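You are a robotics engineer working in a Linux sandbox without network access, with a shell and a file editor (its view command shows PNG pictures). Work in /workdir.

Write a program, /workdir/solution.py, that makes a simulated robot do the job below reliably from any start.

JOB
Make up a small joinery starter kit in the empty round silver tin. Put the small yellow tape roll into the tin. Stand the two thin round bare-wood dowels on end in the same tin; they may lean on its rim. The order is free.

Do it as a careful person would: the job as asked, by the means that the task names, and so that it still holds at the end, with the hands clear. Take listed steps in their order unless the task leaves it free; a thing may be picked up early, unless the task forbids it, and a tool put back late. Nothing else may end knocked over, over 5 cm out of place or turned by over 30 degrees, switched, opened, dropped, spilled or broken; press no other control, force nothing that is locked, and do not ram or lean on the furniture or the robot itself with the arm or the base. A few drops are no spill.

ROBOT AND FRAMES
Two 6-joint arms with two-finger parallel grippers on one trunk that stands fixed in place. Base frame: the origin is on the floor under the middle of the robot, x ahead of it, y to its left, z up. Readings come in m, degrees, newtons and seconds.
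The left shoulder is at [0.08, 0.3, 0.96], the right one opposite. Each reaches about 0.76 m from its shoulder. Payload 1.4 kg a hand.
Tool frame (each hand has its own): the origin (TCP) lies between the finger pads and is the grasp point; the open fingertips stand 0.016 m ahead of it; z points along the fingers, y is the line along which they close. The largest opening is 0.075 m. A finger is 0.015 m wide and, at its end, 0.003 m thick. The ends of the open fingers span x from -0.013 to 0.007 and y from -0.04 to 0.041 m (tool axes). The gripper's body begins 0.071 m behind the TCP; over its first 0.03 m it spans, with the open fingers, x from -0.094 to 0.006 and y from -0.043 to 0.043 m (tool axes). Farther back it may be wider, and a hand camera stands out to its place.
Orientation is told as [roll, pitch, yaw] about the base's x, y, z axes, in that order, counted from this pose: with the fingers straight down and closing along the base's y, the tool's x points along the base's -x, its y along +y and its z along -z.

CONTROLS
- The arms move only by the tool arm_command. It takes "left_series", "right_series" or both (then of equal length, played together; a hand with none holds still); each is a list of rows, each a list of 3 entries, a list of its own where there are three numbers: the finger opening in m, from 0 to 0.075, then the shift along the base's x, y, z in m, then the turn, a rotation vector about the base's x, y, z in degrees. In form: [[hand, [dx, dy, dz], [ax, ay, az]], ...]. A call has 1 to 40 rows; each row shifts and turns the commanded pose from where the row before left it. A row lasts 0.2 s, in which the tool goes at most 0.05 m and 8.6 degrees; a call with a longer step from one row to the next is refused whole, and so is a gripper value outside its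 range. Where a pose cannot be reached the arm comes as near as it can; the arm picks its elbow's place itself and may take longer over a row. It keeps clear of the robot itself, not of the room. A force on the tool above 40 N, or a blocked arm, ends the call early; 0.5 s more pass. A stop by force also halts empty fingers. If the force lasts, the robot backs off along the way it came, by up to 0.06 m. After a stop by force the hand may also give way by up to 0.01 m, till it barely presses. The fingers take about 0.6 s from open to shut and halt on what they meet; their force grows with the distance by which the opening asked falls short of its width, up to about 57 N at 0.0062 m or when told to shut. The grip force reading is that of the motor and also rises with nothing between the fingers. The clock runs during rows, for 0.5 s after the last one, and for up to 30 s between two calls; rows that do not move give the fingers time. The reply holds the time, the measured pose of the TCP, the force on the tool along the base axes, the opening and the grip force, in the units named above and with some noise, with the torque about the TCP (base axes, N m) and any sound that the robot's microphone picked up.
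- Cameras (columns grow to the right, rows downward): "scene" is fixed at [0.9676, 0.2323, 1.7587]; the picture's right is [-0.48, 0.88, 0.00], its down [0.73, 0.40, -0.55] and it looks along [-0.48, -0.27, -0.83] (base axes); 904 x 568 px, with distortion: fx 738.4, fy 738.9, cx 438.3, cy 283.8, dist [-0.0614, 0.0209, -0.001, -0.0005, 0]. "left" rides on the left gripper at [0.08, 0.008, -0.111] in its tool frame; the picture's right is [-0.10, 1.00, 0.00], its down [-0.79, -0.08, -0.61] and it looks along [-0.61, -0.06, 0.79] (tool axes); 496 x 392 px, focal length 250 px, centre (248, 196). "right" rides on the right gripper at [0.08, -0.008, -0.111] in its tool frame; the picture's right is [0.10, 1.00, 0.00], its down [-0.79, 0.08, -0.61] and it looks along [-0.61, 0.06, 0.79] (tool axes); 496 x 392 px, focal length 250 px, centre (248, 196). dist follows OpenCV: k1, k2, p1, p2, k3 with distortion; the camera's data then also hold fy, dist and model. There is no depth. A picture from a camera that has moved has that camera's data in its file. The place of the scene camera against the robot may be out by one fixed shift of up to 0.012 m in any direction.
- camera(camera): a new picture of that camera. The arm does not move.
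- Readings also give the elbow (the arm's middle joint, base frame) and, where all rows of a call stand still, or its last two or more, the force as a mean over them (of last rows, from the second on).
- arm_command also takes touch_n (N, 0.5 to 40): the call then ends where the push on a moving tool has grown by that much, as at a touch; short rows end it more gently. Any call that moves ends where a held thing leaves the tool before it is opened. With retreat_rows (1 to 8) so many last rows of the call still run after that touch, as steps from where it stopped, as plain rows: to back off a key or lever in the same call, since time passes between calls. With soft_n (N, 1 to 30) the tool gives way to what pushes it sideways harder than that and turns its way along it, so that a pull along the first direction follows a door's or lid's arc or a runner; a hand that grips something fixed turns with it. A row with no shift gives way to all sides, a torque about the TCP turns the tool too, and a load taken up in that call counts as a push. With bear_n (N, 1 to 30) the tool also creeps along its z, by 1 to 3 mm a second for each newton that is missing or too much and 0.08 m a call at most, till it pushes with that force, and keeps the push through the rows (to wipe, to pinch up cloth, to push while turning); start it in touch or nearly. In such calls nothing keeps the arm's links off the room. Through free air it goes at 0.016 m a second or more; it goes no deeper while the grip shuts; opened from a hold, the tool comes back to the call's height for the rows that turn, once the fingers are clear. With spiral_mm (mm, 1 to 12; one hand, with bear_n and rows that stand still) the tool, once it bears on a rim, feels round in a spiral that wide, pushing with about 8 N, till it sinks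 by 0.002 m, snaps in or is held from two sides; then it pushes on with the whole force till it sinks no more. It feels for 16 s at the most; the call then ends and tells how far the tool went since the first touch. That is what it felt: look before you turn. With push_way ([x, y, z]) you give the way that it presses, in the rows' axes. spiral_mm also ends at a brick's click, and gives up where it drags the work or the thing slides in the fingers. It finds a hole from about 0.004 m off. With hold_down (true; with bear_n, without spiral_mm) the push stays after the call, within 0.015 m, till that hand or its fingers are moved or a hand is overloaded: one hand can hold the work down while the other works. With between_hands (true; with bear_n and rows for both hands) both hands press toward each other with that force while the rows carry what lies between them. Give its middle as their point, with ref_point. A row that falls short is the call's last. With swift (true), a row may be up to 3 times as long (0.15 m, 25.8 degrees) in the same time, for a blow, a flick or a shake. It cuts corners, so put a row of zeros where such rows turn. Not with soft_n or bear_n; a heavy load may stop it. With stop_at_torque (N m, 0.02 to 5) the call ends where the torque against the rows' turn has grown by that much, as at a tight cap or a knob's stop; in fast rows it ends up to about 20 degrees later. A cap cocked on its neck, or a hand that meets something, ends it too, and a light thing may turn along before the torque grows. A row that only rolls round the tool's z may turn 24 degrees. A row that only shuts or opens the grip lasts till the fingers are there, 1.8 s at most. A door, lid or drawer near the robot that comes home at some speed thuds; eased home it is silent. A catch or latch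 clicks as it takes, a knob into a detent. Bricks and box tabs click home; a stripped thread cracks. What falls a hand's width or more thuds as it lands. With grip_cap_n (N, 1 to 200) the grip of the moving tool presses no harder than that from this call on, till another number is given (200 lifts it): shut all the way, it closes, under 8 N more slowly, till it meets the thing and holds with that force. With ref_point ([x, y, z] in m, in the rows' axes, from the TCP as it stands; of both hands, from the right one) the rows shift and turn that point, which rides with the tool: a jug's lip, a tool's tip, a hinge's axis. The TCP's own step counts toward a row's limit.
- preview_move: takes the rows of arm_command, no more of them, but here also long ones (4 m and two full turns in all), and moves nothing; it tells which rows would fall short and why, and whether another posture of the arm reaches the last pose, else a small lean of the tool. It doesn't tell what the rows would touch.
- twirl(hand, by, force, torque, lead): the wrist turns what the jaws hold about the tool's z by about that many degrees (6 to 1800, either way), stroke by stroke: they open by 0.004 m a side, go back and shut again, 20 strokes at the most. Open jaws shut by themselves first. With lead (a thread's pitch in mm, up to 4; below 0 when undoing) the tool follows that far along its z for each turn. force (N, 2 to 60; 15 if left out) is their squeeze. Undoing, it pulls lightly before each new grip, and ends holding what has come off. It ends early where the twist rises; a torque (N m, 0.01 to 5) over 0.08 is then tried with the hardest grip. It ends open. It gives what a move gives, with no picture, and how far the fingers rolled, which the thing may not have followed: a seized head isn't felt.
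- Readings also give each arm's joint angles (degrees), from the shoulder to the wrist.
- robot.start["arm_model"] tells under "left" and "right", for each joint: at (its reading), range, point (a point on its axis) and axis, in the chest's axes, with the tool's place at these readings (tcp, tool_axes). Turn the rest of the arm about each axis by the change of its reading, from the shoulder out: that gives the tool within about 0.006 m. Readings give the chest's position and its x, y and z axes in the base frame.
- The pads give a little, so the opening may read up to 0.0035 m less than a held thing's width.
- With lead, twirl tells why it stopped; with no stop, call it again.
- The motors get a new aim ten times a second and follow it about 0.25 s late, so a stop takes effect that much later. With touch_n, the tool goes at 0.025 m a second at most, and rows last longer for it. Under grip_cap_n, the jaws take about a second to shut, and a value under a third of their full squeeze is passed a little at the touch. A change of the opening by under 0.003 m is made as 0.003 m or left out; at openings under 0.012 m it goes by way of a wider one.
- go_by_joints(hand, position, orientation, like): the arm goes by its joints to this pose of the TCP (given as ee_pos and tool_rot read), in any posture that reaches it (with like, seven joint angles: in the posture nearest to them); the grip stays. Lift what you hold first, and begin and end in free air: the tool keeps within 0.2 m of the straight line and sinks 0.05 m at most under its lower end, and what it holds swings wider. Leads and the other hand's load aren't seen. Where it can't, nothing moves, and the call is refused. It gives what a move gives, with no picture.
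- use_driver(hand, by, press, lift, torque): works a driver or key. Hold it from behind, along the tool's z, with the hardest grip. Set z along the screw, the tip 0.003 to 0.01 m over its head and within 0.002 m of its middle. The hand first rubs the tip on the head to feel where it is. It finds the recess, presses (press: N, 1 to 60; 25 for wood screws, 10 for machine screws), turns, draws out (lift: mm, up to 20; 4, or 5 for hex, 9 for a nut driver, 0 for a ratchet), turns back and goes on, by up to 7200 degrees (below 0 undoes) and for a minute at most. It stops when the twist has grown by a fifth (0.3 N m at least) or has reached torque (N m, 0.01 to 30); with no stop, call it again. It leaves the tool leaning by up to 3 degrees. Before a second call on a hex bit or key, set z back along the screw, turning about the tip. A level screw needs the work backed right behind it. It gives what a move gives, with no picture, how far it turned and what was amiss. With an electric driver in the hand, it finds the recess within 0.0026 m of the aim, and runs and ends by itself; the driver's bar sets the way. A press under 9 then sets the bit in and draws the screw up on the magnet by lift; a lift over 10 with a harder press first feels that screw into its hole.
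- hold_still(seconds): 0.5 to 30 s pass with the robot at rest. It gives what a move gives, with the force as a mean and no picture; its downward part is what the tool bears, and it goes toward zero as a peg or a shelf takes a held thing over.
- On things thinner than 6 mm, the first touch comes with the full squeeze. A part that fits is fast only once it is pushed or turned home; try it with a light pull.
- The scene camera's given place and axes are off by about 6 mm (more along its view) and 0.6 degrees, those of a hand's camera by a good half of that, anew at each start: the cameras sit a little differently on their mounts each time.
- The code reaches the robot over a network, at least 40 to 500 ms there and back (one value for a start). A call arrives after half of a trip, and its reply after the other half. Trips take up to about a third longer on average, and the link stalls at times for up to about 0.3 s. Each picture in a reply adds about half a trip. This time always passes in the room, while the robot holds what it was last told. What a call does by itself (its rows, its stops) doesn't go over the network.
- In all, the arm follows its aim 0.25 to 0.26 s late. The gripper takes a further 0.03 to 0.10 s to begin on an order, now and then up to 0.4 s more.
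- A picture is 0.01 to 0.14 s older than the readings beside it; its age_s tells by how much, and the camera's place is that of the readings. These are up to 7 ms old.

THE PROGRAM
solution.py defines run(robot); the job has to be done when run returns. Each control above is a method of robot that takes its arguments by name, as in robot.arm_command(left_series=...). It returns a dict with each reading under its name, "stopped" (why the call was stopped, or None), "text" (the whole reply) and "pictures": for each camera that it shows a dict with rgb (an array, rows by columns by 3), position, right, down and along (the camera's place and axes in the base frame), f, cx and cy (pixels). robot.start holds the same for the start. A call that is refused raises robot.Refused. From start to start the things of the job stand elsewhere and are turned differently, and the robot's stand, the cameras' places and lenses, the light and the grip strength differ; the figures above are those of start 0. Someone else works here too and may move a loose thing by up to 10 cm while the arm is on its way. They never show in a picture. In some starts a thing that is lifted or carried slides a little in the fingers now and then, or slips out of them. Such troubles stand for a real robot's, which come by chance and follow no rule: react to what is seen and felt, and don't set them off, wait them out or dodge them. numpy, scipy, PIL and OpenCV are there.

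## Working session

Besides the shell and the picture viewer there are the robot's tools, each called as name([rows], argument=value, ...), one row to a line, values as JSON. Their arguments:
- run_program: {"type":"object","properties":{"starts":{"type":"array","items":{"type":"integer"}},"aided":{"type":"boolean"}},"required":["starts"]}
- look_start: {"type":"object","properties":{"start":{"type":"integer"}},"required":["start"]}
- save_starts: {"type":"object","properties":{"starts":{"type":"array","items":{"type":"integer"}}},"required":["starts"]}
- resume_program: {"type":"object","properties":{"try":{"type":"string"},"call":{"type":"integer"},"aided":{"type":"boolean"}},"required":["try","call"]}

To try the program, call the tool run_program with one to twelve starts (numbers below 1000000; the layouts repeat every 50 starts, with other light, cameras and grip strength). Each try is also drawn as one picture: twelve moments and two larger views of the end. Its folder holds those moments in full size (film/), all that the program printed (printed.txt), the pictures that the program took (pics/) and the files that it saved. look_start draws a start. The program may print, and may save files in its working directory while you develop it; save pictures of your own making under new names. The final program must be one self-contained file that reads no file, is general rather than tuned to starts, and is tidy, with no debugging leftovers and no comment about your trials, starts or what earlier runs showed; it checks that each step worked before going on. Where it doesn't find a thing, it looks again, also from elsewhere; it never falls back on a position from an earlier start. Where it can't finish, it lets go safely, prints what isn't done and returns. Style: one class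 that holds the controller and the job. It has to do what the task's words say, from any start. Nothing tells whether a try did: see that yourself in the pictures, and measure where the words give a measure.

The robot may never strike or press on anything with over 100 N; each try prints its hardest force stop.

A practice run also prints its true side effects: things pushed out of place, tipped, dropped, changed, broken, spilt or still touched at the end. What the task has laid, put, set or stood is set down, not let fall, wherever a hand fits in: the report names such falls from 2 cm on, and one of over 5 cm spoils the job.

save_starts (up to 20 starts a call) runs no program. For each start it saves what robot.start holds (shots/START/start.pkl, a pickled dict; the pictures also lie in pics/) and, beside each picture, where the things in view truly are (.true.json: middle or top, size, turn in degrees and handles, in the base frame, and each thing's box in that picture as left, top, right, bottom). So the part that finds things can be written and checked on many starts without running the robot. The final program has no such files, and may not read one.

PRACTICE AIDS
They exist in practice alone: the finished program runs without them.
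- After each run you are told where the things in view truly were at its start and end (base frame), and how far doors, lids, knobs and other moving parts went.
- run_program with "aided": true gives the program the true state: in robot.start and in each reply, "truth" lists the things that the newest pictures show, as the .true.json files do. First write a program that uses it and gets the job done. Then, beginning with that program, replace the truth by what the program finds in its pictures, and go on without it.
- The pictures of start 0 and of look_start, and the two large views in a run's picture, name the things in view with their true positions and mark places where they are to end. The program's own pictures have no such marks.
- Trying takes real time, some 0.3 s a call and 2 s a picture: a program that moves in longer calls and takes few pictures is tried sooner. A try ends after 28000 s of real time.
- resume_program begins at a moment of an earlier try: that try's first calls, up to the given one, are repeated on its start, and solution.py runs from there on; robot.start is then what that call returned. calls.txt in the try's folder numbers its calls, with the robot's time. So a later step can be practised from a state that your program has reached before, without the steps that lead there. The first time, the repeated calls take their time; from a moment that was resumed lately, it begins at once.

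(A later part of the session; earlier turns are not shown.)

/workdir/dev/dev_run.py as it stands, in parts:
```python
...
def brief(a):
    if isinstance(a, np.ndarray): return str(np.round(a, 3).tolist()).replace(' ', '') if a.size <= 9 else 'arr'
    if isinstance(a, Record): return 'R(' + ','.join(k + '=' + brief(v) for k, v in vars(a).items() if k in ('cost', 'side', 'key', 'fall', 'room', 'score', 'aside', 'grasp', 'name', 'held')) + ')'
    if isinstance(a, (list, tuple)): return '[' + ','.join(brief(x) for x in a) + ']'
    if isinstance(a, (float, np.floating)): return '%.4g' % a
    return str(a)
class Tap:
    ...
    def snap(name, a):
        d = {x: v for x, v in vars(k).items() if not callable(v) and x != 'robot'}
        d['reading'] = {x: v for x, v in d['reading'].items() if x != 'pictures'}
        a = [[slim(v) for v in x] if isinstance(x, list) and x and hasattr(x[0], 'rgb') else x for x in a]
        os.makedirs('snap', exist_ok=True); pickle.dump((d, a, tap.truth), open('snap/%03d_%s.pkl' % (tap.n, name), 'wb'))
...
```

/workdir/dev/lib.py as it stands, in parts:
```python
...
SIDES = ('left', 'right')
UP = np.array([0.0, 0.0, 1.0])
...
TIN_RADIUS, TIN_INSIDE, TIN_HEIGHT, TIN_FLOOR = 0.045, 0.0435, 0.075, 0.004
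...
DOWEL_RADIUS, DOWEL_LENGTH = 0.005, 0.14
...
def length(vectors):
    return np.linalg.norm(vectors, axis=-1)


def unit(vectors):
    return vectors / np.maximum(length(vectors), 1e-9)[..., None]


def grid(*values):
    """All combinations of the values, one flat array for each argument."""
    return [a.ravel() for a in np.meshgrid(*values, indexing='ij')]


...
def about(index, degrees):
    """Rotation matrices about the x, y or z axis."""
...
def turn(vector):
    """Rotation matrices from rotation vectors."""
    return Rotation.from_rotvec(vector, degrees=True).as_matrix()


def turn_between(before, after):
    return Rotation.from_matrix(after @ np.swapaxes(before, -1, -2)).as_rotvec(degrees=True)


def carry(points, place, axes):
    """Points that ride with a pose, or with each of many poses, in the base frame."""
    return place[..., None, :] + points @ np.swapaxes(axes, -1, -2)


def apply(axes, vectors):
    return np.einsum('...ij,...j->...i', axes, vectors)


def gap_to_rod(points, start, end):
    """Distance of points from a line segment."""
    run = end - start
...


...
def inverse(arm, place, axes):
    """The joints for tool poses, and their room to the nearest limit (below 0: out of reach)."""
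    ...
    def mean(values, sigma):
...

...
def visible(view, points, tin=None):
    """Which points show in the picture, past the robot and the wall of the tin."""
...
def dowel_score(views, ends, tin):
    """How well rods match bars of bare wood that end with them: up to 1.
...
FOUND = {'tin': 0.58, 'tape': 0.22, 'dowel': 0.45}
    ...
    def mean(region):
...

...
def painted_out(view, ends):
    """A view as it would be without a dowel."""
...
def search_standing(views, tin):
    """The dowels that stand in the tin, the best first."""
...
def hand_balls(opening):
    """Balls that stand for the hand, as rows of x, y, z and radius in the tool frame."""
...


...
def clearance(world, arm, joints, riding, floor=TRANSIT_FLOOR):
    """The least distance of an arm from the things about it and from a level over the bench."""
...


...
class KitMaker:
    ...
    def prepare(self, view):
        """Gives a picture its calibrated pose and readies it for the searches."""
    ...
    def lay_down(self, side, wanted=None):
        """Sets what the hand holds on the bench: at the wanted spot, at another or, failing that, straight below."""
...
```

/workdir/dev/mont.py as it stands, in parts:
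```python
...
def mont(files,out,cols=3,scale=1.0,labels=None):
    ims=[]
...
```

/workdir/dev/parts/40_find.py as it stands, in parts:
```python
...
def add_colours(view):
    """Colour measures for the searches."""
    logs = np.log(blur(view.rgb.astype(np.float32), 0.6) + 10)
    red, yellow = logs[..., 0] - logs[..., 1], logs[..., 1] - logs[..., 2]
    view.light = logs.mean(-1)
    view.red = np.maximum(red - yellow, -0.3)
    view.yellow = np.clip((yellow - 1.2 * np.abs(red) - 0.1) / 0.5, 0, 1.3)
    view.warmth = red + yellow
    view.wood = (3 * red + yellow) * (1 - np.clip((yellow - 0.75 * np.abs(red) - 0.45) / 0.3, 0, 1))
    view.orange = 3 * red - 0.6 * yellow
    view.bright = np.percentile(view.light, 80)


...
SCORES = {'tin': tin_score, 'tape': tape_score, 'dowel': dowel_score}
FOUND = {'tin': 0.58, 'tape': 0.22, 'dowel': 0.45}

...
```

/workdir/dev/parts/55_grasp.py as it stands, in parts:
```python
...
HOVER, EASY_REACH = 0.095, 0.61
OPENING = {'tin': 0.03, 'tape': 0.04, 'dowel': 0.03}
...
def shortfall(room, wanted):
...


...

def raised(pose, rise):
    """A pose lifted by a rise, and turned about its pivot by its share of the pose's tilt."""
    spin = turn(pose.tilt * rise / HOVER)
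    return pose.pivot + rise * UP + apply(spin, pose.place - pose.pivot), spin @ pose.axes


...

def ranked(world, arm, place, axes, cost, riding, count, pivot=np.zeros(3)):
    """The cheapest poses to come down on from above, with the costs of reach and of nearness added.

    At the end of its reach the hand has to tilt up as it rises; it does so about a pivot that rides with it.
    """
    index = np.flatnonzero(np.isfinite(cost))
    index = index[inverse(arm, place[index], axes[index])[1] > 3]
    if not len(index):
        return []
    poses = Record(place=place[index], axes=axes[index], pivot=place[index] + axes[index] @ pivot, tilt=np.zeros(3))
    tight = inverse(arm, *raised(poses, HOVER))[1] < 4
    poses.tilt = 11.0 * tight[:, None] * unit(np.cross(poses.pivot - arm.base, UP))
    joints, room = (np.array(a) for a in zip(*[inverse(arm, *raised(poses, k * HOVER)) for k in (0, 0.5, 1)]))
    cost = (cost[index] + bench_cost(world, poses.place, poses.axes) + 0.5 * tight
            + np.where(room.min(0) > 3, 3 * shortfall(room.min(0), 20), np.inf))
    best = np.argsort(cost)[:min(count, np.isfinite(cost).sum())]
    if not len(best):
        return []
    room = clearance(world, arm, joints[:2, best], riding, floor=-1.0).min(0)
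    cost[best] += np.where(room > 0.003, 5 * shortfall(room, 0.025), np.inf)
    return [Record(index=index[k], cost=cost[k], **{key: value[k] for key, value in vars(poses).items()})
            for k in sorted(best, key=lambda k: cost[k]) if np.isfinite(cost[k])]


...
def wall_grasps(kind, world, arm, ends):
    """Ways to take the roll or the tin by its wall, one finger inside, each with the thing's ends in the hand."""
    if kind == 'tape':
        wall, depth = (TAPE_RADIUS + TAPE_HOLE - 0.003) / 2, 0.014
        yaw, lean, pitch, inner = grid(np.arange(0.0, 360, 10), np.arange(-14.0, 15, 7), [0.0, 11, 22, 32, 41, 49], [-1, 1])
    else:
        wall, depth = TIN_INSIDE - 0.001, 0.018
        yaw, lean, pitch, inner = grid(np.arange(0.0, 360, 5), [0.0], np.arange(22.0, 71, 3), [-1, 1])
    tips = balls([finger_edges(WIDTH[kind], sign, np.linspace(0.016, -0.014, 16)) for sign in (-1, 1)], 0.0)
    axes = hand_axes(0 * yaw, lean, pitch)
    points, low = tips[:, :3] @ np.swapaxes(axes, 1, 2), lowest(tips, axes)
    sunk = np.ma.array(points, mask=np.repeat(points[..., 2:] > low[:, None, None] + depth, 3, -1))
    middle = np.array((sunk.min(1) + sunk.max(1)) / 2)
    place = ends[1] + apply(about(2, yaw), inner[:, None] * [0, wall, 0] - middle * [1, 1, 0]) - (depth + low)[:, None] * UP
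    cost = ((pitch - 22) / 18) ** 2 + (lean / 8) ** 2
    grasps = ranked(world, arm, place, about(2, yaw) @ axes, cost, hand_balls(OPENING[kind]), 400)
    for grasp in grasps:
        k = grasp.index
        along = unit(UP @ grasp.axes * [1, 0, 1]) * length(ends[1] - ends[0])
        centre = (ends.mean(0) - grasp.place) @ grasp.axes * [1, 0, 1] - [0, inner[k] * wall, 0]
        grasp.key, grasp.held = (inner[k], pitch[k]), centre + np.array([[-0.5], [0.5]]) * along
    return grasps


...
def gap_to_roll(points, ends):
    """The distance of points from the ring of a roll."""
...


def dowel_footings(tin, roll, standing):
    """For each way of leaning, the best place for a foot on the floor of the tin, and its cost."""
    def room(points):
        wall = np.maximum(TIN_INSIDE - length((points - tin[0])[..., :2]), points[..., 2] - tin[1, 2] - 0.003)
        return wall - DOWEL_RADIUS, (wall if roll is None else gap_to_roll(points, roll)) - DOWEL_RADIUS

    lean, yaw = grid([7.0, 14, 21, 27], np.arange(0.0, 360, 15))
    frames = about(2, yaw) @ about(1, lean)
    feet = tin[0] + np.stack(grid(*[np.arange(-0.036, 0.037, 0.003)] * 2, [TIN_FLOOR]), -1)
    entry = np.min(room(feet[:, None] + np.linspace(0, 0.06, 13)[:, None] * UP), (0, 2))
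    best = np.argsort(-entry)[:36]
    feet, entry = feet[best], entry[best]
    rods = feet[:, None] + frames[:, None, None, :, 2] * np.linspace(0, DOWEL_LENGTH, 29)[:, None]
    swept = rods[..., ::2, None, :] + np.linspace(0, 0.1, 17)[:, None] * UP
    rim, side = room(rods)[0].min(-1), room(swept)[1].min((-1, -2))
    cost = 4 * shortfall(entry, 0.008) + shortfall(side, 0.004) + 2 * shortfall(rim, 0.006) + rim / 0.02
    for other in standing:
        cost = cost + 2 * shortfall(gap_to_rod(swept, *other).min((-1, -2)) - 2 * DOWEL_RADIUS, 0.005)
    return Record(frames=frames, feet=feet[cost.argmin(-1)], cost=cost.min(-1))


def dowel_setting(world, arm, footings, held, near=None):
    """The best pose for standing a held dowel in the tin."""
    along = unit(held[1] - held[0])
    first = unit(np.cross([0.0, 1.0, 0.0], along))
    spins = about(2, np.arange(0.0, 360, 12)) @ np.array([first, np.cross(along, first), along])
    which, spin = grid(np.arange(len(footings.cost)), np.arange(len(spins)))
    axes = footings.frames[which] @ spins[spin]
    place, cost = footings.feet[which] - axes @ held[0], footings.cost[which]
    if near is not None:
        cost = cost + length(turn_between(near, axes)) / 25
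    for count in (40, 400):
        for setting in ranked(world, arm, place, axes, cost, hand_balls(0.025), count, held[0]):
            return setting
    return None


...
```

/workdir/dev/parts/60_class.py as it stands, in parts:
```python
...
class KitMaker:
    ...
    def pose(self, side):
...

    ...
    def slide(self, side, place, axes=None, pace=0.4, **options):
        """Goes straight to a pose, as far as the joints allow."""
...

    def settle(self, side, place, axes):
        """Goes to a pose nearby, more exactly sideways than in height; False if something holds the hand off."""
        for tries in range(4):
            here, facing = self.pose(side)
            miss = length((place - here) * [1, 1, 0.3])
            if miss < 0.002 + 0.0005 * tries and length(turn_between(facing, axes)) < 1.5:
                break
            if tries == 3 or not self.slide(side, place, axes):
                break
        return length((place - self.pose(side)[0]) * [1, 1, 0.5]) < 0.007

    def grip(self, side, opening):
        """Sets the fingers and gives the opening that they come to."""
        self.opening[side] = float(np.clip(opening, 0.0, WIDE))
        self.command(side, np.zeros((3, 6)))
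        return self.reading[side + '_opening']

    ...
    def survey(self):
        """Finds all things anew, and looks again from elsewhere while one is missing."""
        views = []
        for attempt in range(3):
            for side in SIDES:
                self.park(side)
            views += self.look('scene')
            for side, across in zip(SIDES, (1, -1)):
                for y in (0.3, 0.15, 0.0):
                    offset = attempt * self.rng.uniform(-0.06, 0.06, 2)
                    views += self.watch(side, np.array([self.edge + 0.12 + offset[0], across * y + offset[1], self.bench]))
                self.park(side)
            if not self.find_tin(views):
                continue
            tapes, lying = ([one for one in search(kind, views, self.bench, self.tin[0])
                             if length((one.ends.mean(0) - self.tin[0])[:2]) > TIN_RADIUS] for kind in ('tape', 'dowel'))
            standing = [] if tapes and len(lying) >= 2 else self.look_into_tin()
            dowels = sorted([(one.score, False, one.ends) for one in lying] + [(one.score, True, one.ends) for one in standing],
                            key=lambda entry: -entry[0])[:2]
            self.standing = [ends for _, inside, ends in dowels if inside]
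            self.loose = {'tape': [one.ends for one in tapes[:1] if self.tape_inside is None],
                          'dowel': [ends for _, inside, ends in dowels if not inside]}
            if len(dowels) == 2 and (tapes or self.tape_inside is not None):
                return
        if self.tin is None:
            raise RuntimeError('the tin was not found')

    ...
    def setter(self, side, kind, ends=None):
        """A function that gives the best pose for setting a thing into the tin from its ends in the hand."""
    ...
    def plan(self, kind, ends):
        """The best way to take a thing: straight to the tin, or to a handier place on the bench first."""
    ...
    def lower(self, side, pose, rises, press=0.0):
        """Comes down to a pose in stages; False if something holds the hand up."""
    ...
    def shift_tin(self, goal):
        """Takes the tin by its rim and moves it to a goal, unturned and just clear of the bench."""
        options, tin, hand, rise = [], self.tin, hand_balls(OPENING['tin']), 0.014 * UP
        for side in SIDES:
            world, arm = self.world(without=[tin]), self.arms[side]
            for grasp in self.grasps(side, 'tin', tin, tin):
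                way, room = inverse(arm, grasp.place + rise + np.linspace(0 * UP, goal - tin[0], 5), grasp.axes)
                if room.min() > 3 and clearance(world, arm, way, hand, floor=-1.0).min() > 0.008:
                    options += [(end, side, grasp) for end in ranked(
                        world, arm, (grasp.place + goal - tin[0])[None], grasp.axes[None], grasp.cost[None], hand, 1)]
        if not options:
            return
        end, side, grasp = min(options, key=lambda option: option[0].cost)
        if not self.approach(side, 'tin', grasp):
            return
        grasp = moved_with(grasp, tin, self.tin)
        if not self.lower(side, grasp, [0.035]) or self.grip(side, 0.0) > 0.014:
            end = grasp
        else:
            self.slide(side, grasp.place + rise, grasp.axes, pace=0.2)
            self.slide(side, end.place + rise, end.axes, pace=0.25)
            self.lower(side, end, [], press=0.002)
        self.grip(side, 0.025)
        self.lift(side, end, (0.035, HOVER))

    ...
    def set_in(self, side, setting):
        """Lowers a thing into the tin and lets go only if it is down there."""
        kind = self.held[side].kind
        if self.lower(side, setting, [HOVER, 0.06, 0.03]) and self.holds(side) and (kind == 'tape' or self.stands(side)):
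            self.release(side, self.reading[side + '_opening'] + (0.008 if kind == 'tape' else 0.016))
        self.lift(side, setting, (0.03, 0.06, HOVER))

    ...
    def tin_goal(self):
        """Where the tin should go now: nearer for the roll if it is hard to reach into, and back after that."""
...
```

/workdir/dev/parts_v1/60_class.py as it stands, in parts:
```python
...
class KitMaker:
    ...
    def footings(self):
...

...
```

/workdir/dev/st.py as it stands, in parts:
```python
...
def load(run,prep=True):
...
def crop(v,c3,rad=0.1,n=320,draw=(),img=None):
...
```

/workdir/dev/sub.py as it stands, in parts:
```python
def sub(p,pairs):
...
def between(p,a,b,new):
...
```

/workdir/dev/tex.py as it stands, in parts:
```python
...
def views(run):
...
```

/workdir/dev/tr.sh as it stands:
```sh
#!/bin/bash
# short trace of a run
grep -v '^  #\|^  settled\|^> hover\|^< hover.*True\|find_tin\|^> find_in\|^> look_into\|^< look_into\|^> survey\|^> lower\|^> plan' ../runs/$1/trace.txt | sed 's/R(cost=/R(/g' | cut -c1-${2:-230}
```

```bash
cd /workdir/dev; cat > e1.py <<'E'
from sub import *
sub('parts/40_find.py',[("view.wood = (3 * red + yellow) *","view.wood = (2.5 * red + yellow) *"),("'dowel': 0.45}","'dowel': 0.47}")])
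G='parts/55_grasp.py'
sub(G,[('''    """A pose lifted by a rise, and turned about its pivot by its share of the pose's tilt."""
    spin = turn(pose.tilt * rise / HOVER)
    return pose.pivot + rise * UP + apply(spin, pose.place - pose.pivot), spin @ pose.axes
''','''    """A pose lifted by a rise, turned about its pivot by its share of the tilt and, higher up, moved by its swerve."""
    spin = turn(pose.tilt * rise / HOVER)
    return pose.pivot + way_up(rise, pose.swerve) + apply(spin, pose.place - pose.pivot), spin @ pose.axes
'''),
('''def raised(pose, rise):''','''def way_up(rise, swerve):
    return rise * UP + np.clip(rise / 0.03 - 1, 0, 1) * swerve


def raised(pose, rise):'''),
("""    index = index[inverse(arm, place[index], axes[index])[1] > 3]
""","""    index = index[inverse(arm, place[index], axes[index])[1] > 2]
"""),
("""    poses = Record(place=place[index], axes=axes[index], pivot=place[index] + axes[index] @ pivot, tilt=np.zeros(3))
""","""    poses = Record(place=place[index], axes=axes[index], pivot=place[index] + axes[index] @ pivot,
                   tilt=np.zeros(3), swerve=np.broadcast_to(swerve, place.shape)[index])
"""),
("count, pivot=np.zeros(3)):","count, pivot=np.zeros(3), swerve=np.zeros(3)):"),
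("""            + np.where(room.min(0) > 3, 3 * shortfall(room.min(0), 20), np.inf))""",
"""            + np.where(room.min(0) > 2, 3 * shortfall(room.min(0), 20) + 12 * shortfall(room.min(0), 7), np.inf))"""),
("hand_balls(OPENING[kind]), 400)","hand_balls(OPENING[kind]), 400 if kind == 'tape' else 2000)"),
("count, held[0]):","count, held[0], footings.swerves[which]):")])
between(G,"def dowel_footings(","def dowel_setting(",'''def dowel_footings(tin, roll, standing):
    """For each way of leaning, the best place for a foot on the floor of the tin, and its cost.

    The foot passes the rim well inside. Lower down it may brush the wall or another dowel, which give way.
    """
    def room(points):
        wall = np.maximum(TIN_INSIDE - length((points - tin[0])[..., :2]), points[..., 2] - tin[1, 2] - 0.003)
        return wall - DOWEL_RADIUS, (wall if roll is None else gap_to_roll(points, roll)) - DOWEL_RADIUS

    lean, yaw = grid([7.0, 14, 21, 27], np.arange(0.0, 360, 15))
    frames = about(2, yaw) @ about(1, lean)
    offsets = np.stack(grid(*[np.arange(-0.038, 0.039, 0.002)] * 2, [0.0]), -1)
    offsets = offsets[length(offsets) < TIN_INSIDE - DOWEL_RADIUS]
    feet = tin[0] + TIN_FLOOR * UP + offsets
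    wall, ring = np.min(room(feet[:, None] + np.linspace(0, 0.06, 13)[:, None] * UP), -1)
    entry = np.minimum(wall + 0.003, ring)
    best = np.argsort(-entry)[:80]
    feet, entry = feet[best], entry[best]
    swerves = -unit(offsets[best]) * np.clip(length(offsets[best]) - 0.022, 0, None)[:, None]
    rods = feet[:, None] + frames[:, None, None, :, 2] * np.linspace(0, DOWEL_LENGTH, 29)[:, None]
    swept = rods[..., ::2, None, :] + way_up(np.linspace(0, 0.1, 17)[:, None], swerves[:, None, None])
    rim, side = room(rods[..., 8:, :])[0].min(-1), room(swept)[1].min((-1, -2))
    cost = 4 * shortfall(entry, 0.008) + shortfall(side, 0.004) + 2 * shortfall(rim, 0.006) + rim / 0.02
    for other in standing:
        gap = gap_to_rod(swept, *other) - 2 * DOWEL_RADIUS
        low = swept[..., 2] < tin[0, 2] + 0.035
        cost = cost + 2 * shortfall((gap + 0.003 * low).min((-1, -2)), 0.005)
    return Record(frames=frames, feet=feet[cost.argmin(-1)], swerves=swerves[cost.argmin(-1)], cost=cost.min(-1))


''')
P='parts/60_class.py'
between(P,"        options, tin, hand, rise = []","        if not options:",'''        options, tin, hand, rise = [], self.tin, hand_balls(OPENING['tin']), 0.014 * UP
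        for side in SIDES:
            world, arm, grasps = self.world(without=[tin]), self.arms[side], self.grasps(side, 'tin', tin, tin)
            if grasps:
                place, axes, cost = (np.array([getattr(one, key) for one in grasps]) for key in ('place', 'axes', 'cost'))
                way, room = inverse(arm, place + rise + np.linspace(0 * UP, goal - tin[0], 5)[:, None], axes)
                clear = (room.min(0) > 2) & (clearance(world, arm, way, hand, floor=-1.0).min(0) > 0.006)
                ends = ranked(world, arm, place + goal - tin[0], axes, np.where(clear, cost, np.inf), hand, 100)
                options += [(end, side, grasps[end.index]) for end in ends]
''')
between(P,"    def settle(self","    def grip(self",'''    def settle(self, side, place, axes):
        """Goes to a pose nearby, more exactly sideways than in height; False if something holds the hand off."""
        for tries in range(3):
            here, facing = self.pose(side)
            exact = length((place - here) * [1, 1, 0.3]) < 0.002 + 0.0005 * tries
            if exact and length(turn_between(facing, axes)) < 1.5 or tries and here[2] - place[2] > 0.011:
                break
            if not self.slide(side, place, axes):
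                break
        return length((place - self.pose(side)[0]) * [1, 1, 0.7]) < 0.007

''')
sub(P,[("self.lower(side, setting, [HOVER, 0.06, 0.03])","self.lower(side, setting, [HOVER, 0.075, 0.06, 0.045, 0.03, 0.012])"),
("""[(one.score, False, one.ends) for one in lying] + [(one.score, True, one.ends) for one in standing],""",
"""[(one.score + 0.1, False, one.ends) for one in lying]
                            + [(one.score, True, one.ends) for one in standing],""")])
sub('dev_run.py',[("'fall', 'room',","'fall', 'room', 'swerve',")])
E
python3 e1.py; ./build.sh dev_run.py; cat > t27.py <<'E'
from st import *
for run,n in (('012_start10','198_plan'),('012_start9','2*_plan'),('012_start8','2*_plan'),('012_start10','139_plan')):
    k,a,tr=snap(run,n)
    t=time.time();f=dowel_footings(k.tin,k.tape_inside,k.standing);print(run,'%.2fs'%(time.time()-t),'tape',(k.tape_inside[0]-k.tin[0])[:2]*1e3,'standing',[((e[0]-k.tin[0])[:2]*1e3,unit(e[1]-e[0])) for e in k.standing])
    for i in np.argsort(f.cost)[[0,3,10,30,60]]: print('   ',f.cost[i].round(2),(f.feet[i]-k.tin[0])[:2]*1e3,f.frames[i][:,2])
    p=k.plan('dowel',k.loose['dowel'][0]);s=k.setter(p.side,'dowel',p.ends)(p.grasp.held);e=carry(p.grasp.held,s.place,s.axes)
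    print('  plan',p.cost,p.side,bool(p.aside),s.cost,(e[0]-k.tin[0])*1e3,unit(e[1]-e[0]),s.swerve)
k,a,tr=snap('012_start0','178_tin_goal')
k.approach=lambda side,kind,g:print(side,g.key,g.cost)
t=time.time();k.shift_tin(k.tin_goal());print(time.time()-t)
E
OMP_NUM_THREADS=1 python3 t27.py
```

```text
012_start10 0.57s tape [-1.68  -0.471] standing [(array([-6.411, 15.246]), array([ 0.205, -0.561,  0.802]))]
    1.92 [36. 12.] [-0.118  0.032  0.993]
    1.96 [38.  0.] [-0.106  0.061  0.993]
    2.02 [36. 12.] [-0.063 -0.234  0.97 ]
    2.47 [26. 28.] [ 0.093 -0.346  0.934]
    3.66 [30. 24.] [-0.439  0.118  0.891]
  plan 4.850623650811169 left False 1.9248069150621252 [36. 12.  4.] [-0.061 -0.106  0.993] [-0.015 -0.005 -0.   ]
012_start9 0.47s tape [ 3.425 -4.462] standing [(array([13.571,  5.034]), array([-0.292, -0.449,  0.844]))]
    0.7 [-20.  30.] [-0.032 -0.118  0.993]
    0.7 [-12.  34.] [-0.171 -0.171  0.97 ]
    0.73 [-30.  20.] [-0.    -0.122  0.993]
    1.07 [-30.  20.] [-0.    -0.358  0.934]
    2.06 [-36.   4.] [0.179 0.31  0.934]
  plan 2.389928494274894 left False 1.3443192140617963 [-30.  20.   4.] [0.106 0.061 0.993] [ 0.012 -0.008 -0.   ]
012_start8 0.35s tape [-4.326  0.615] standing [(array([-3.852, -2.736]), array([-0.418,  0.04 ,  0.908]))]
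    0.95 [36. -6.] [-0.061  0.106  0.993]
    0.98 [36. -6.] [-0.063  0.234  0.97 ]
    1.06 [36.  6.] [-0.063 -0.234  0.97 ]
    1.42 [ 36. -10.] [-0.093  0.346  0.934]
    2.04 [-2.  6.] [ 0.321 -0.321  0.891]
  plan 3.52982657924172 left False 1.3252861406036072 [36.  4.  4.] [-0.121  0.21   0.97 ] [-0.014 -0.002 -0.   ]
012_start10 0.21s tape [-2.058 -2.335] standing []
    0.29 [ 0. -2.] [-0.346 -0.093  0.934]
    0.3 [-2. -2.] [-0.31   0.179  0.934]
    0.3 [-4. -4.] [ 0.253 -0.253  0.934]
    0.57 [-4. -4.] [-0.121 -0.21   0.97 ]
    1.04 [-4. -4.] [-0.106 -0.061  0.993]
  plan 0.9713960543728318 left False 0.402977687025893 [-2. -2.  4.] [ 0.179 -0.31   0.934] [ 0.  0. -0.]
right (np.int64(1), np.float64(61.0)) 4.694444444444444
0.2998487949371338
```

run_program(starts=[0,10,11,12,13,14], aided=true)

```text
start 0: the program ran to its end; ended at 1104 s after 389 calls; force stops 0; side effects: none; picture: runs/013_start0/film.png
truly, at the start (base frame, m): insulating tape middle [0.711, -0.218, 0.889], turned -136.0 degrees; scrap tin middle [0.71, -0.065, 0.918], turned 69.0 degrees; beech dowel middle [0.582, 0.242, 0.885], turned 21.0 degrees; beech dowel middle [0.593, 0.095, 0.885], turned 166.0 degrees; pencil middle [0.595, -0.45, 0.884], turned -90.0 degrees; blast gate middle [0.569, 0.53, 0.64], slid to 0.0 (shut 0.0, open 0.07)
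truly, at the end (base frame, m): insulating tape middle [0.7, -0.066, 0.893], turned -94.0 degrees; scrap tin middle [0.704, -0.059, 0.918], turned 58.0 degrees; beech dowel middle [0.728, -0.037, 0.944], turned -13.0 degrees; beech dowel middle [0.735, -0.059, 0.944], turned -56.0 degrees
truly, parts that move: blast gate slides from 0 (shut) to 70 (open) mm: 0 at the start, 0 to 0 on the way, 0 at the end; meter switch slides from 0 (shut) to 12 (open) mm: 0 at the start, 0 to 0 on the way, 0 at the end
cpu 99 in True standing 2

start 10: the program ran to its end; ended at 730 s after 266 calls; force stops 0; side effects: none; picture: runs/013_start10/film.png
truly, at the start (base frame, m): insulating tape middle [0.597, -0.294, 0.889], turned 179.0 degrees; scrap tin middle [0.514, -0.177, 0.918], turned 84.0 degrees; beech dowel middle [0.492, 0.202, 0.885], turned 49.0 degrees; beech dowel middle [0.594, 0.116, 0.885], turned -116.0 degrees; pencil middle [0.445, -0.5, 0.884], turned -90.0 degrees; blast gate middle [0.419, 0.48, 0.64], slid to 0.0 (shut 0.0, open 0.07); meter switch middle [0.695, -0.409, 0.91], slid to 0.0 (shut 0.0, open 0.012); moisture meter middle [0.695, -0.456, 0.893], turned -90.0 degrees
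truly, at the end (base frame, m): insulating tape middle [0.513, -0.181, 0.893], turned -92.0 degrees; scrap tin middle [0.515, -0.176, 0.918], turned 84.0 degrees; beech dowel middle [0.534, -0.197, 0.944], turned -36.0 degrees; beech dowel middle [0.548, -0.179, 0.946], turned -65.0 degrees; pencil middle [0.445, -0.5, 0.884], turned -90.0 degrees
truly, parts that move: blast gate slides from 0 (shut) to 70 (open) mm: 0 at the start, 0 to 0 on the way, 0 at the end; meter switch slides from 0 (shut) to 12 (open) mm: 0 at the start, 0 to 0 on the way, 0 at the end; sander fence slides from 0 (shut) to 60 (open) mm: 0 at the start, 0 to 0 on the way, 0 at the end; sanding disc turns from 0 (shut) to 360 (open) degrees: 0 at the start, 0 to 0 on the way, 0 at the end; fence lock turns from 0 (shut) to 90 (open) degrees: 0 at the start, 0 to 0 on the way, 0 at the end
cpu 71 in True standing 2

start 11: the program ran to its end; ended at 1206 s after 402 calls; force stops 0; side effects: none; picture: runs/013_start11/film.png
truly, at the start (base frame, m): insulating tape middle [0.431, -0.246, 0.889], turned 157.0 degrees; scrap tin middle [0.494, -0.044, 0.918], turned 97.0 degrees; beech dowel middle [0.53, 0.178, 0.885], turned 14.0 degrees; beech dowel middle [0.458, 0.098, 0.885], turned 36.0 degrees; pencil middle [0.395, -0.45, 0.884], turned -90.0 degrees; blast gate middle [0.369, 0.53, 0.64], slid to 0.0 (shut 0.0, open 0.07); meter switch middle [0.645, -0.359, 0.91], slid to 0.0 (shut 0.0, open 0.012); moisture meter middle [0.645, -0.406, 0.893], turned -90.0 degrees
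truly, at the end (base frame, m): insulating tape middle [0.487, -0.048, 0.893], turned -162.0 degrees; scrap tin middle [0.494, -0.044, 0.918], turned 97.0 degrees; beech dowel middle [0.478, -0.023, 0.949], turned 23.0 degrees; beech dowel middle [0.47, -0.028, 0.944], turned -49.0 degrees; pencil middle [0.395, -0.45, 0.884], turned -90.0 degrees
truly, parts that move: blast gate slides from 0 (shut) to 70 (open) mm: 0 at the start, 0 to 0 on the way, 0 at the end; meter switch slides from 0 (shut) to 12 (open) mm: 0 at the start, 0 to 0 on the way, 0 at the end; sanding disc turns from 0 (shut) to 360 (open) degrees: 0 at the start, 0 to 0 on the way, 0 at the end; fence lock turns from 0 (shut) to 90 (open) degrees: 0 at the start, 0 to 0 on the way, 0 at the end; sander fence slides from 0 (shut) to 60 (open) mm: 0 at the start, 0 to 0 on the way, 0 at the end
Not done: 1 of the 2 dowels stand in the tin.
cpu 118 in True standing 1

start 12: the program ran to its end; ended at 676 s after 254 calls; force stops 0; side effects: none; picture: runs/013_start12/film.png
truly, at the start (base frame, m): insulating tape middle [0.559, -0.179, 0.889], turned 61.0 degrees; scrap tin middle [0.475, -0.04, 0.918], turned -88.0 degrees; beech dowel middle [0.454, 0.272, 0.885], turned -44.0 degrees; beech dowel middle [0.581, 0.14, 0.885], turned -127.0 degrees; pencil middle [0.445, -0.4, 0.884], turned -90.0 degrees; meter switch middle [0.695, -0.309, 0.91], slid to 0.0 (shut 0.0, open 0.012); blast gate middle [0.419, 0.58, 0.64], slid to 0.0 (shut 0.0, open 0.07); moisture meter middle [0.695, -0.356, 0.893], turned -90.0 degrees
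truly, at the end (base frame, m): insulating tape middle [0.471, -0.044, 0.893], turned 97.0 degrees; scrap tin middle [0.475, -0.04, 0.918], turned -88.0 degrees; beech dowel middle [0.474, -0.069, 0.945], turned -87.0 degrees; beech dowel middle [0.507, -0.043, 0.945], turned -62.0 degrees; pencil middle [0.445, -0.4, 0.884], turned -90.0 degrees
truly, parts that move: meter switch slides from 0 (shut) to 12 (open) mm: 0 at the start, 0 to 0 on the way, 0 at the end; blast gate slides from 0 (shut) to 70 (open) mm: 0 at the start, 0 to 0 on the way, 0 at the end; fence lock turns from 0 (shut) to 90 (open) degrees: 0 at the start, 0 to 0 on the way, 0 at the end; sander fence slides from 0 (shut) to 60 (open) mm: 0 at the start, 0 to 0 on the way, 0 at the end; sanding disc turns from 0 (shut) to 360 (open) degrees: 0 at the start, 0 to 0 on the way, 0 at the end
cpu 71 in True standing 2

start 13: the program ran to its end; ended at 866 s after 323 calls; force stops 0; side effects: none; picture: runs/013_start13/film.png
truly, at the start (base frame, m): insulating tape middle [0.507, -0.304, 0.889], turned 138.0 degrees; scrap tin middle [0.431, -0.074, 0.918], turned -169.0 degrees; beech dowel middle [0.428, 0.26, 0.885], turned -67.0 degrees; beech dowel middle [0.458, 0.078, 0.885], turned -65.0 degrees; pencil middle [0.395, -0.4, 0.884], turned -90.0 degrees; meter switch middle [0.645, -0.309, 0.91], slid to 0.0 (shut 0.0, open 0.012); moisture meter middle [0.645, -0.356, 0.893], turned -90.0 degrees; blast gate middle [0.369, 0.58, 0.64], slid to 0.0 (shut 0.0, open 0.07)
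truly, at the end (base frame, m): insulating tape middle [0.425, -0.076, 0.893], turned -67.0 degrees; scrap tin middle [0.432, -0.074, 0.918], turned -169.0 degrees; beech dowel middle [0.417, -0.1, 0.945], turned -107.0 degrees; beech dowel middle [0.427, -0.041, 0.946], turned -26.0 degrees; pencil middle [0.395, -0.4, 0.884], turned -90.0 degrees
truly, parts that move: meter switch slides from 0 (shut) to 12 (open) mm: 0 at the start, 0 to 0 on the way, 0 at the end; blast gate slides from 0 (shut) to 70 (open) mm: 0 at the start, 0 to 0 on the way, 0 at the end; sanding disc turns from 0 (shut) to 360 (open) degrees: 0 at the start, 0 to 0 on the way, 0 at the end; fence lock turns from 0 (shut) to 90 (open) degrees: 0 at the start, 0 to 0 on the way, 0 at the end; sander fence slides from 0 (shut) to 60 (open) mm: 0 at the start, 0 to 0 on the way, 0 at the end; sander switch turns from -22 (shut) to 22 (open) degrees: -22 at the start, -22 to -22 on the way, -22 at the end
cpu 85 in True standing 2

start 14: the program ran to its end; ended at 837 s after 316 calls; force stops 0; side effects: none; picture: runs/013_start14/film.png
truly, at the start (base frame, m): insulating tape middle [0.493, -0.303, 0.889], turned -35.0 degrees; scrap tin middle [0.448, -0.11, 0.918], turned 15.0 degrees; beech dowel middle [0.51, 0.247, 0.885], turned -50.0 degrees; beech dowel middle [0.524, 0.157, 0.885], turned 2.0 degrees; pencil middle [0.395, -0.4, 0.884], turned -90.0 degrees; meter switch middle [0.645, -0.309, 0.91], slid to 0.0 (shut 0.0, open 0.012); moisture meter middle [0.645, -0.356, 0.893], turned -90.0 degrees; blast gate middle [0.369, 0.58, 0.64], slid to 0.0 (shut 0.0, open 0.07)
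truly, at the end (base frame, m): insulating tape middle [0.446, -0.109, 0.893], turned 75.0 degrees; scrap tin middle [0.444, -0.112, 0.918], turned 14.0 degrees; beech dowel middle [0.446, -0.139, 0.942], turned -93.0 degrees; beech dowel middle [0.41, -0.105, 0.949], turned -73.0 degrees; pencil middle [0.395, -0.4, 0.884], turned -90.0 degrees
truly, parts that move: meter switch slides from 0 (shut) to 12 (open) mm: 0 at the start, 0 to 0 on the way, 0 at the end; blast gate slides from 0 (shut) to 70 (open) mm: 0 at the start, 0 to 0 on the way, 0 at the end; sander fence slides from 0 (shut) to 60 (open) mm: 0 at the start, 0 to 0 on the way, 0 at the end; sanding disc turns from 0 (shut) to 360 (open) degrees: 0 at the start, 0 to 0 on the way, 0 at the end
cpu 82 in True standing 2
```

```bash
cd /workdir/dev; cat > odd.sh <<'E'
#!/bin/bash
# anomalies of runs
for d in ../runs/$1*; do echo "== $d"; grep -E "^!|False|Traceback|Error|^> lay_down.*R\(|^> shift_tin|^< survey" $d/trace.txt | grep -v "find_tin.*True" | awk '/^< survey/{last=$0;next}{print}END{print last}' | sed 's/R(cost=/R(/g; s/the commanded pose.*//' | cut -c1-${2:-200}; done
E
chmod +x odd.sh; ./odd.sh 013; ./tr.sh 013_start11 200 | tail -32
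```

```text
== ../runs/013_start0
> shift_tin #81 [0.596,-0.14,0.885]
> shift_tin #176 [0.717,-0.064,0.885]
< take #226 False cpu 0.2
< survey #389 tin [0.71,-0.057,0.885] tape [] in [-0.3, -4.4, 4.0] lying [] standing [([7.1, 34.1, 6.7], 36), ([-15.1, 25.6, 4.7], 34)] cpu 9
== ../runs/013_start10
< survey #266 tin [0.508,-0.175,0.888] tape [] in [0.3, -3.7, 4.0] lying [] standing [([-14.6, 4.3, 4.2], 36), ([16.6, 33.9, 4.2], 33)] cpu 8
== ../runs/013_start11
< take #85 False cpu 0.2
! #112 stopped in row 4 (right hand): the held thing left the tool; 
< take #112 False cpu 0.3
! #200 stopped in row 9 (right hand): the held thing left the tool; 
< take #200 False cpu 0.3
< survey #402 tin [0.484,-0.046,0.879] tape [] in [-6.5, -7.5, 4.0] lying [] standing [([2.7, -17.0, 4.5], 35)] cpu 35
== ../runs/013_start12
< survey #254 tin [0.483,-0.042,0.883] tape [] in [-2.5, -3.6, 4.0] lying [] standing [([13.6, 32.6, 5.5], 35), ([-6.6, 14.2, 6.5], 36)] cpu 8
== ../runs/013_start13
! #89 stopped in row 5 (right hand): the held thing left the tool; 
< take #90 False cpu 0.3
! #175 stopped in row 8 (left hand): the held thing left the tool; 
< take #175 False cpu 0.2
< survey #323 tin [0.43,-0.074,0.884] tape [] in [-4.6, -2.2, 4.0] lying [] standing [([31.2, 15.3, 8.6], 33), ([-3.0, 9.3, 3.7], 32)] cpu 8
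== ../runs/013_start14
< find_in_hand #165 False cpu 0.5
< find_in_hand #169 False cpu 0.9
< stands #169 False cpu 1.6
< take #231 False cpu 0.2
< survey #316 tin [0.443,-0.118,0.882] tape [] in [3.9, 6.5, 4.0] lying [] standing [([-25.2, -24.9, 6.9], 28), ([3.3, 15.4, 2.4], 36)] cpu 9
> stands #311 left
    fit dowel [('[0.486,-0.017,0.955]', 0.74)]
    fit dowel [('[0.485,-0.017,0.958]', 0.74)]
    search_gripped  [('[0.486,-0.017,0.961]', 0.75)]
< find_in_hand #313 True cpu 0.6
< stands #313 True cpu 0.7
< set_in #317 None cpu 0.7
< deliver #317 None cpu 3.0
> lay_down #317 left None
< lay_down #317 None cpu 0.0
    fit_resting tin [('[0.485,-0.047,0.917]', 0.81)]
    search tape [('[0.48,-0.05,0.889]', 0.3)]
    search dowel []
    search_inside  [('[0.478,-0.051,0.893]', 0.43)]
    search_standing  [('[0.461,-0.029,0.941]', 0.66)]
    fit_resting tin [('[0.484,-0.047,0.917]', 0.8)]
    search tape [('[0.482,-0.051,0.889]', 0.26)]
    search dowel []
    search_inside  [('[0.479,-0.053,0.893]', 0.37)]
    search_standing  [('[0.46,-0.031,0.942]', 0.69)]
    fit_resting tin [('[0.484,-0.046,0.917]', 0.78)]
    search tape [('[0.481,-0.053,0.889]', 0.26)]
    search dowel []
    search_inside  [('[0.477,-0.054,0.893]', 0.35)]
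    search_standing  [('[0.461,-0.032,0.941]', 0.68)]
< survey #402 tin [0.484,-0.046,0.879] tape [] in [-6.5, -7.5, 4.0] lying [] standing [([2.7, -17.0, 4.5], 35)] cpu 35
> tin_goal #402 
< tin_goal #402 None cpu 0.0
> lay_down #402 left
< lay_down #402 None cpu 0.0
> lay_down #402 right
< lay_down #402 None cpu 0.0
```

View /workdir/runs/013_start11/film.png

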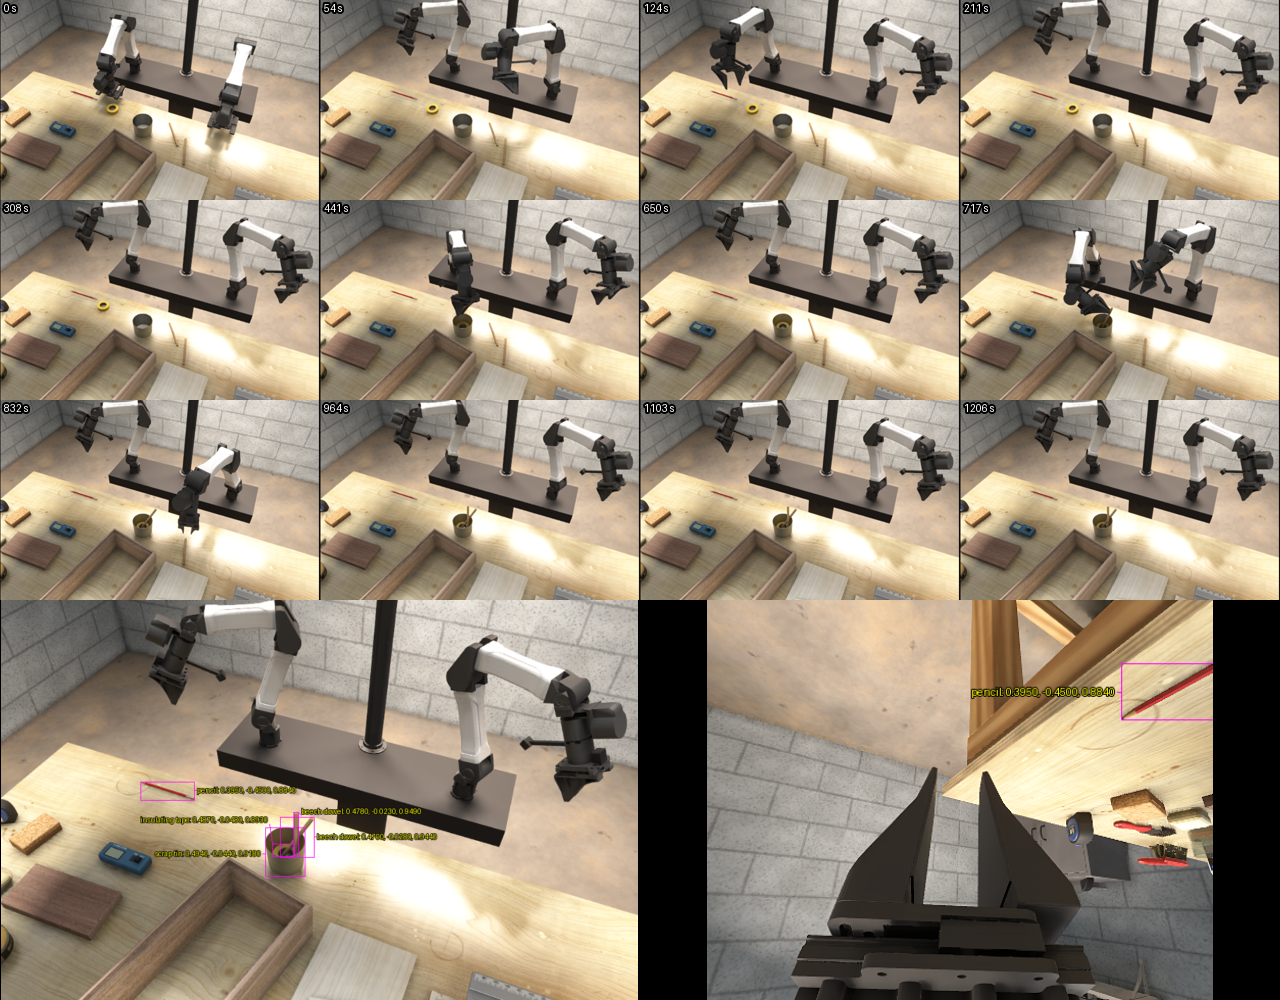

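```bash
cd /workdir/dev; ls ../runs/013_start11/snap | tail -5; ./tr.sh 013_start14 200 | grep -A34 "^> deliver #1[45]" | head -50; cat > t28.py <<'E'
from st import *
import lib,sys
ims=[]
for n in (165,169):
    k,a,tr=snap('013_start14','%d_find_in'%n)
    V=a[1];e=carry(k.held[a[0]].ends,*k.pose(a[0]));print(e,[(t['centre']) for t in tr if 'dowel' in t['name']],k.tin.mean(0),[(t['centre']) for t in tr if 'tin' in t['name'][-3:]])
    if n==169:
        for v in V: ims.append(crop(v,k.tin[1],0.11,260,[(np.linspace(*e,10),(255,0,0))]));print(v.name,dowel_score([v],e[None],k.tin[0]),visible(v,np.linspace(*e,10),k.tin[0]).astype(int))
lib.FOUND['dowel']=.2
run='013_start11'
import glob,os
n=int(os.path.basename(sorted(glob.glob(f'../runs/{run}/snap/*look_into*'))[-1])[:3])
k,a,tr=snap(run,'%03d_look_into'%n)
V=[k.prepare(v) for m,v in pickle.load(open(f'../runs/{run}/views.pkl','rb')) if m>n][:4]
r=search_standing(V,k.tin[0])
print(run,[(round(float(o.score),2),[round(float(dowel_score([v],o.ends[None],k.tin[0])[0]),2) for v in V]) for o in r])
for v in V: ims.append(crop(v,k.tin[1],0.1,260,[(np.linspace(*o.ends,10),c) for o,c in zip(r,[(255,0,0),(0,0,255)])]))
for v in V: ims.append(crop(painted_out(v,r[0].ends),k.tin[1],0.1,260))
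mont(ims,'m.png',4,1)
E
OMP_NUM_THREADS=1 python3 t28.py
```

```text
317_survey.pkl
337_look_into_tin.pkl
364_look_into_tin.pkl
390_look_into_tin.pkl
402_tin_goal.pkl
> deliver #150 left
    fit_resting tin [('[0.447,-0.114,0.919]', 0.86)]
    fit dowel [('[0.45,-0.137,1.038]', 0.89)]
    fit dowel [('[0.451,-0.137,1.037]', 0.89)]
    search_gripped  [('[0.451,-0.137,1.037]', 0.89)]
< find_in_hand #157 True cpu 0.8
> set_in #157 left R(0.4561,swerve=[-0.0,-0.0,-0.0])
< lower #163 True cpu 0.0
> stands #163 left
    fit dowel [('[0.449,-0.141,0.948]', 0.15)]
    fit dowel [('[0.452,-0.136,0.943]', 0.19)]
    search_gripped  [('[0.449,-0.149,1.053]', 0.27)]
< find_in_hand #165 False cpu 0.5
    fit dowel [('[0.448,-0.138,0.95]', 0.22)]
    fit dowel [('[0.453,-0.134,0.941]', 0.3)]
    search_gripped  [('[0.448,-0.14,1.041]', 0.26)]
< find_in_hand #169 False cpu 0.9
< stands #169 False cpu 1.6
< set_in #172 None cpu 1.7
    fit_resting tin [('[0.447,-0.114,0.919]', 0.84)]
    fit dowel [('[0.448,-0.136,1.045]', 0.84)]
    fit dowel [('[0.448,-0.136,1.045]', 0.85)]
    search_gripped  [('[0.448,-0.136,1.045]', 0.85)]
< find_in_hand #180 True cpu 0.7
> set_in #180 left R(0.485,swerve=[-0.0,-0.0,-0.0])
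< lower #187 True cpu 0.0
> stands #187 left
    fit dowel [('[0.449,-0.141,0.953]', 0.72)]
    fit dowel [('[0.449,-0.14,0.952]', 0.73)]
    search_gripped  [('[0.449,-0.14,0.951]', 0.74)]
< find_in_hand #189 True cpu 0.5
< stands #189 True cpu 0.6
< set_in #193 None cpu 0.6
< deliver #193 None cpu 6.4
> lay_down #193 left None
[[ 0.448 -0.107  0.888]
 [ 0.448 -0.17   1.013]] [[0.451, -0.133, 0.949], [0.524, 0.157, 0.885]] [ 0.447 -0.114  0.919] [[0.448, -0.11, 0.918]]
[[ 0.449 -0.106  0.888]
 [ 0.448 -0.169  1.013]] [[0.451, -0.133, 0.949], [0.524, 0.157, 0.885]] [ 0.447 -0.114  0.919] [[0.448, -0.11, 0.918]]
scene [0.027] [1 1 1 1 0 0 0 0 0 0]
right [0.033] [0 1 1 1 1 0 0 0 0 0]
right [0.301] [1 1 1 1 1 1 0 0 0 0]
right [-0.003] [1 1 1 1 1 1 0 1 1 0]
013_start11 [(0.68, [0.83, 0.21, 0.36, 0.6]), (0.26, [0.12, 0.06, -0.01, 0.36])]
```

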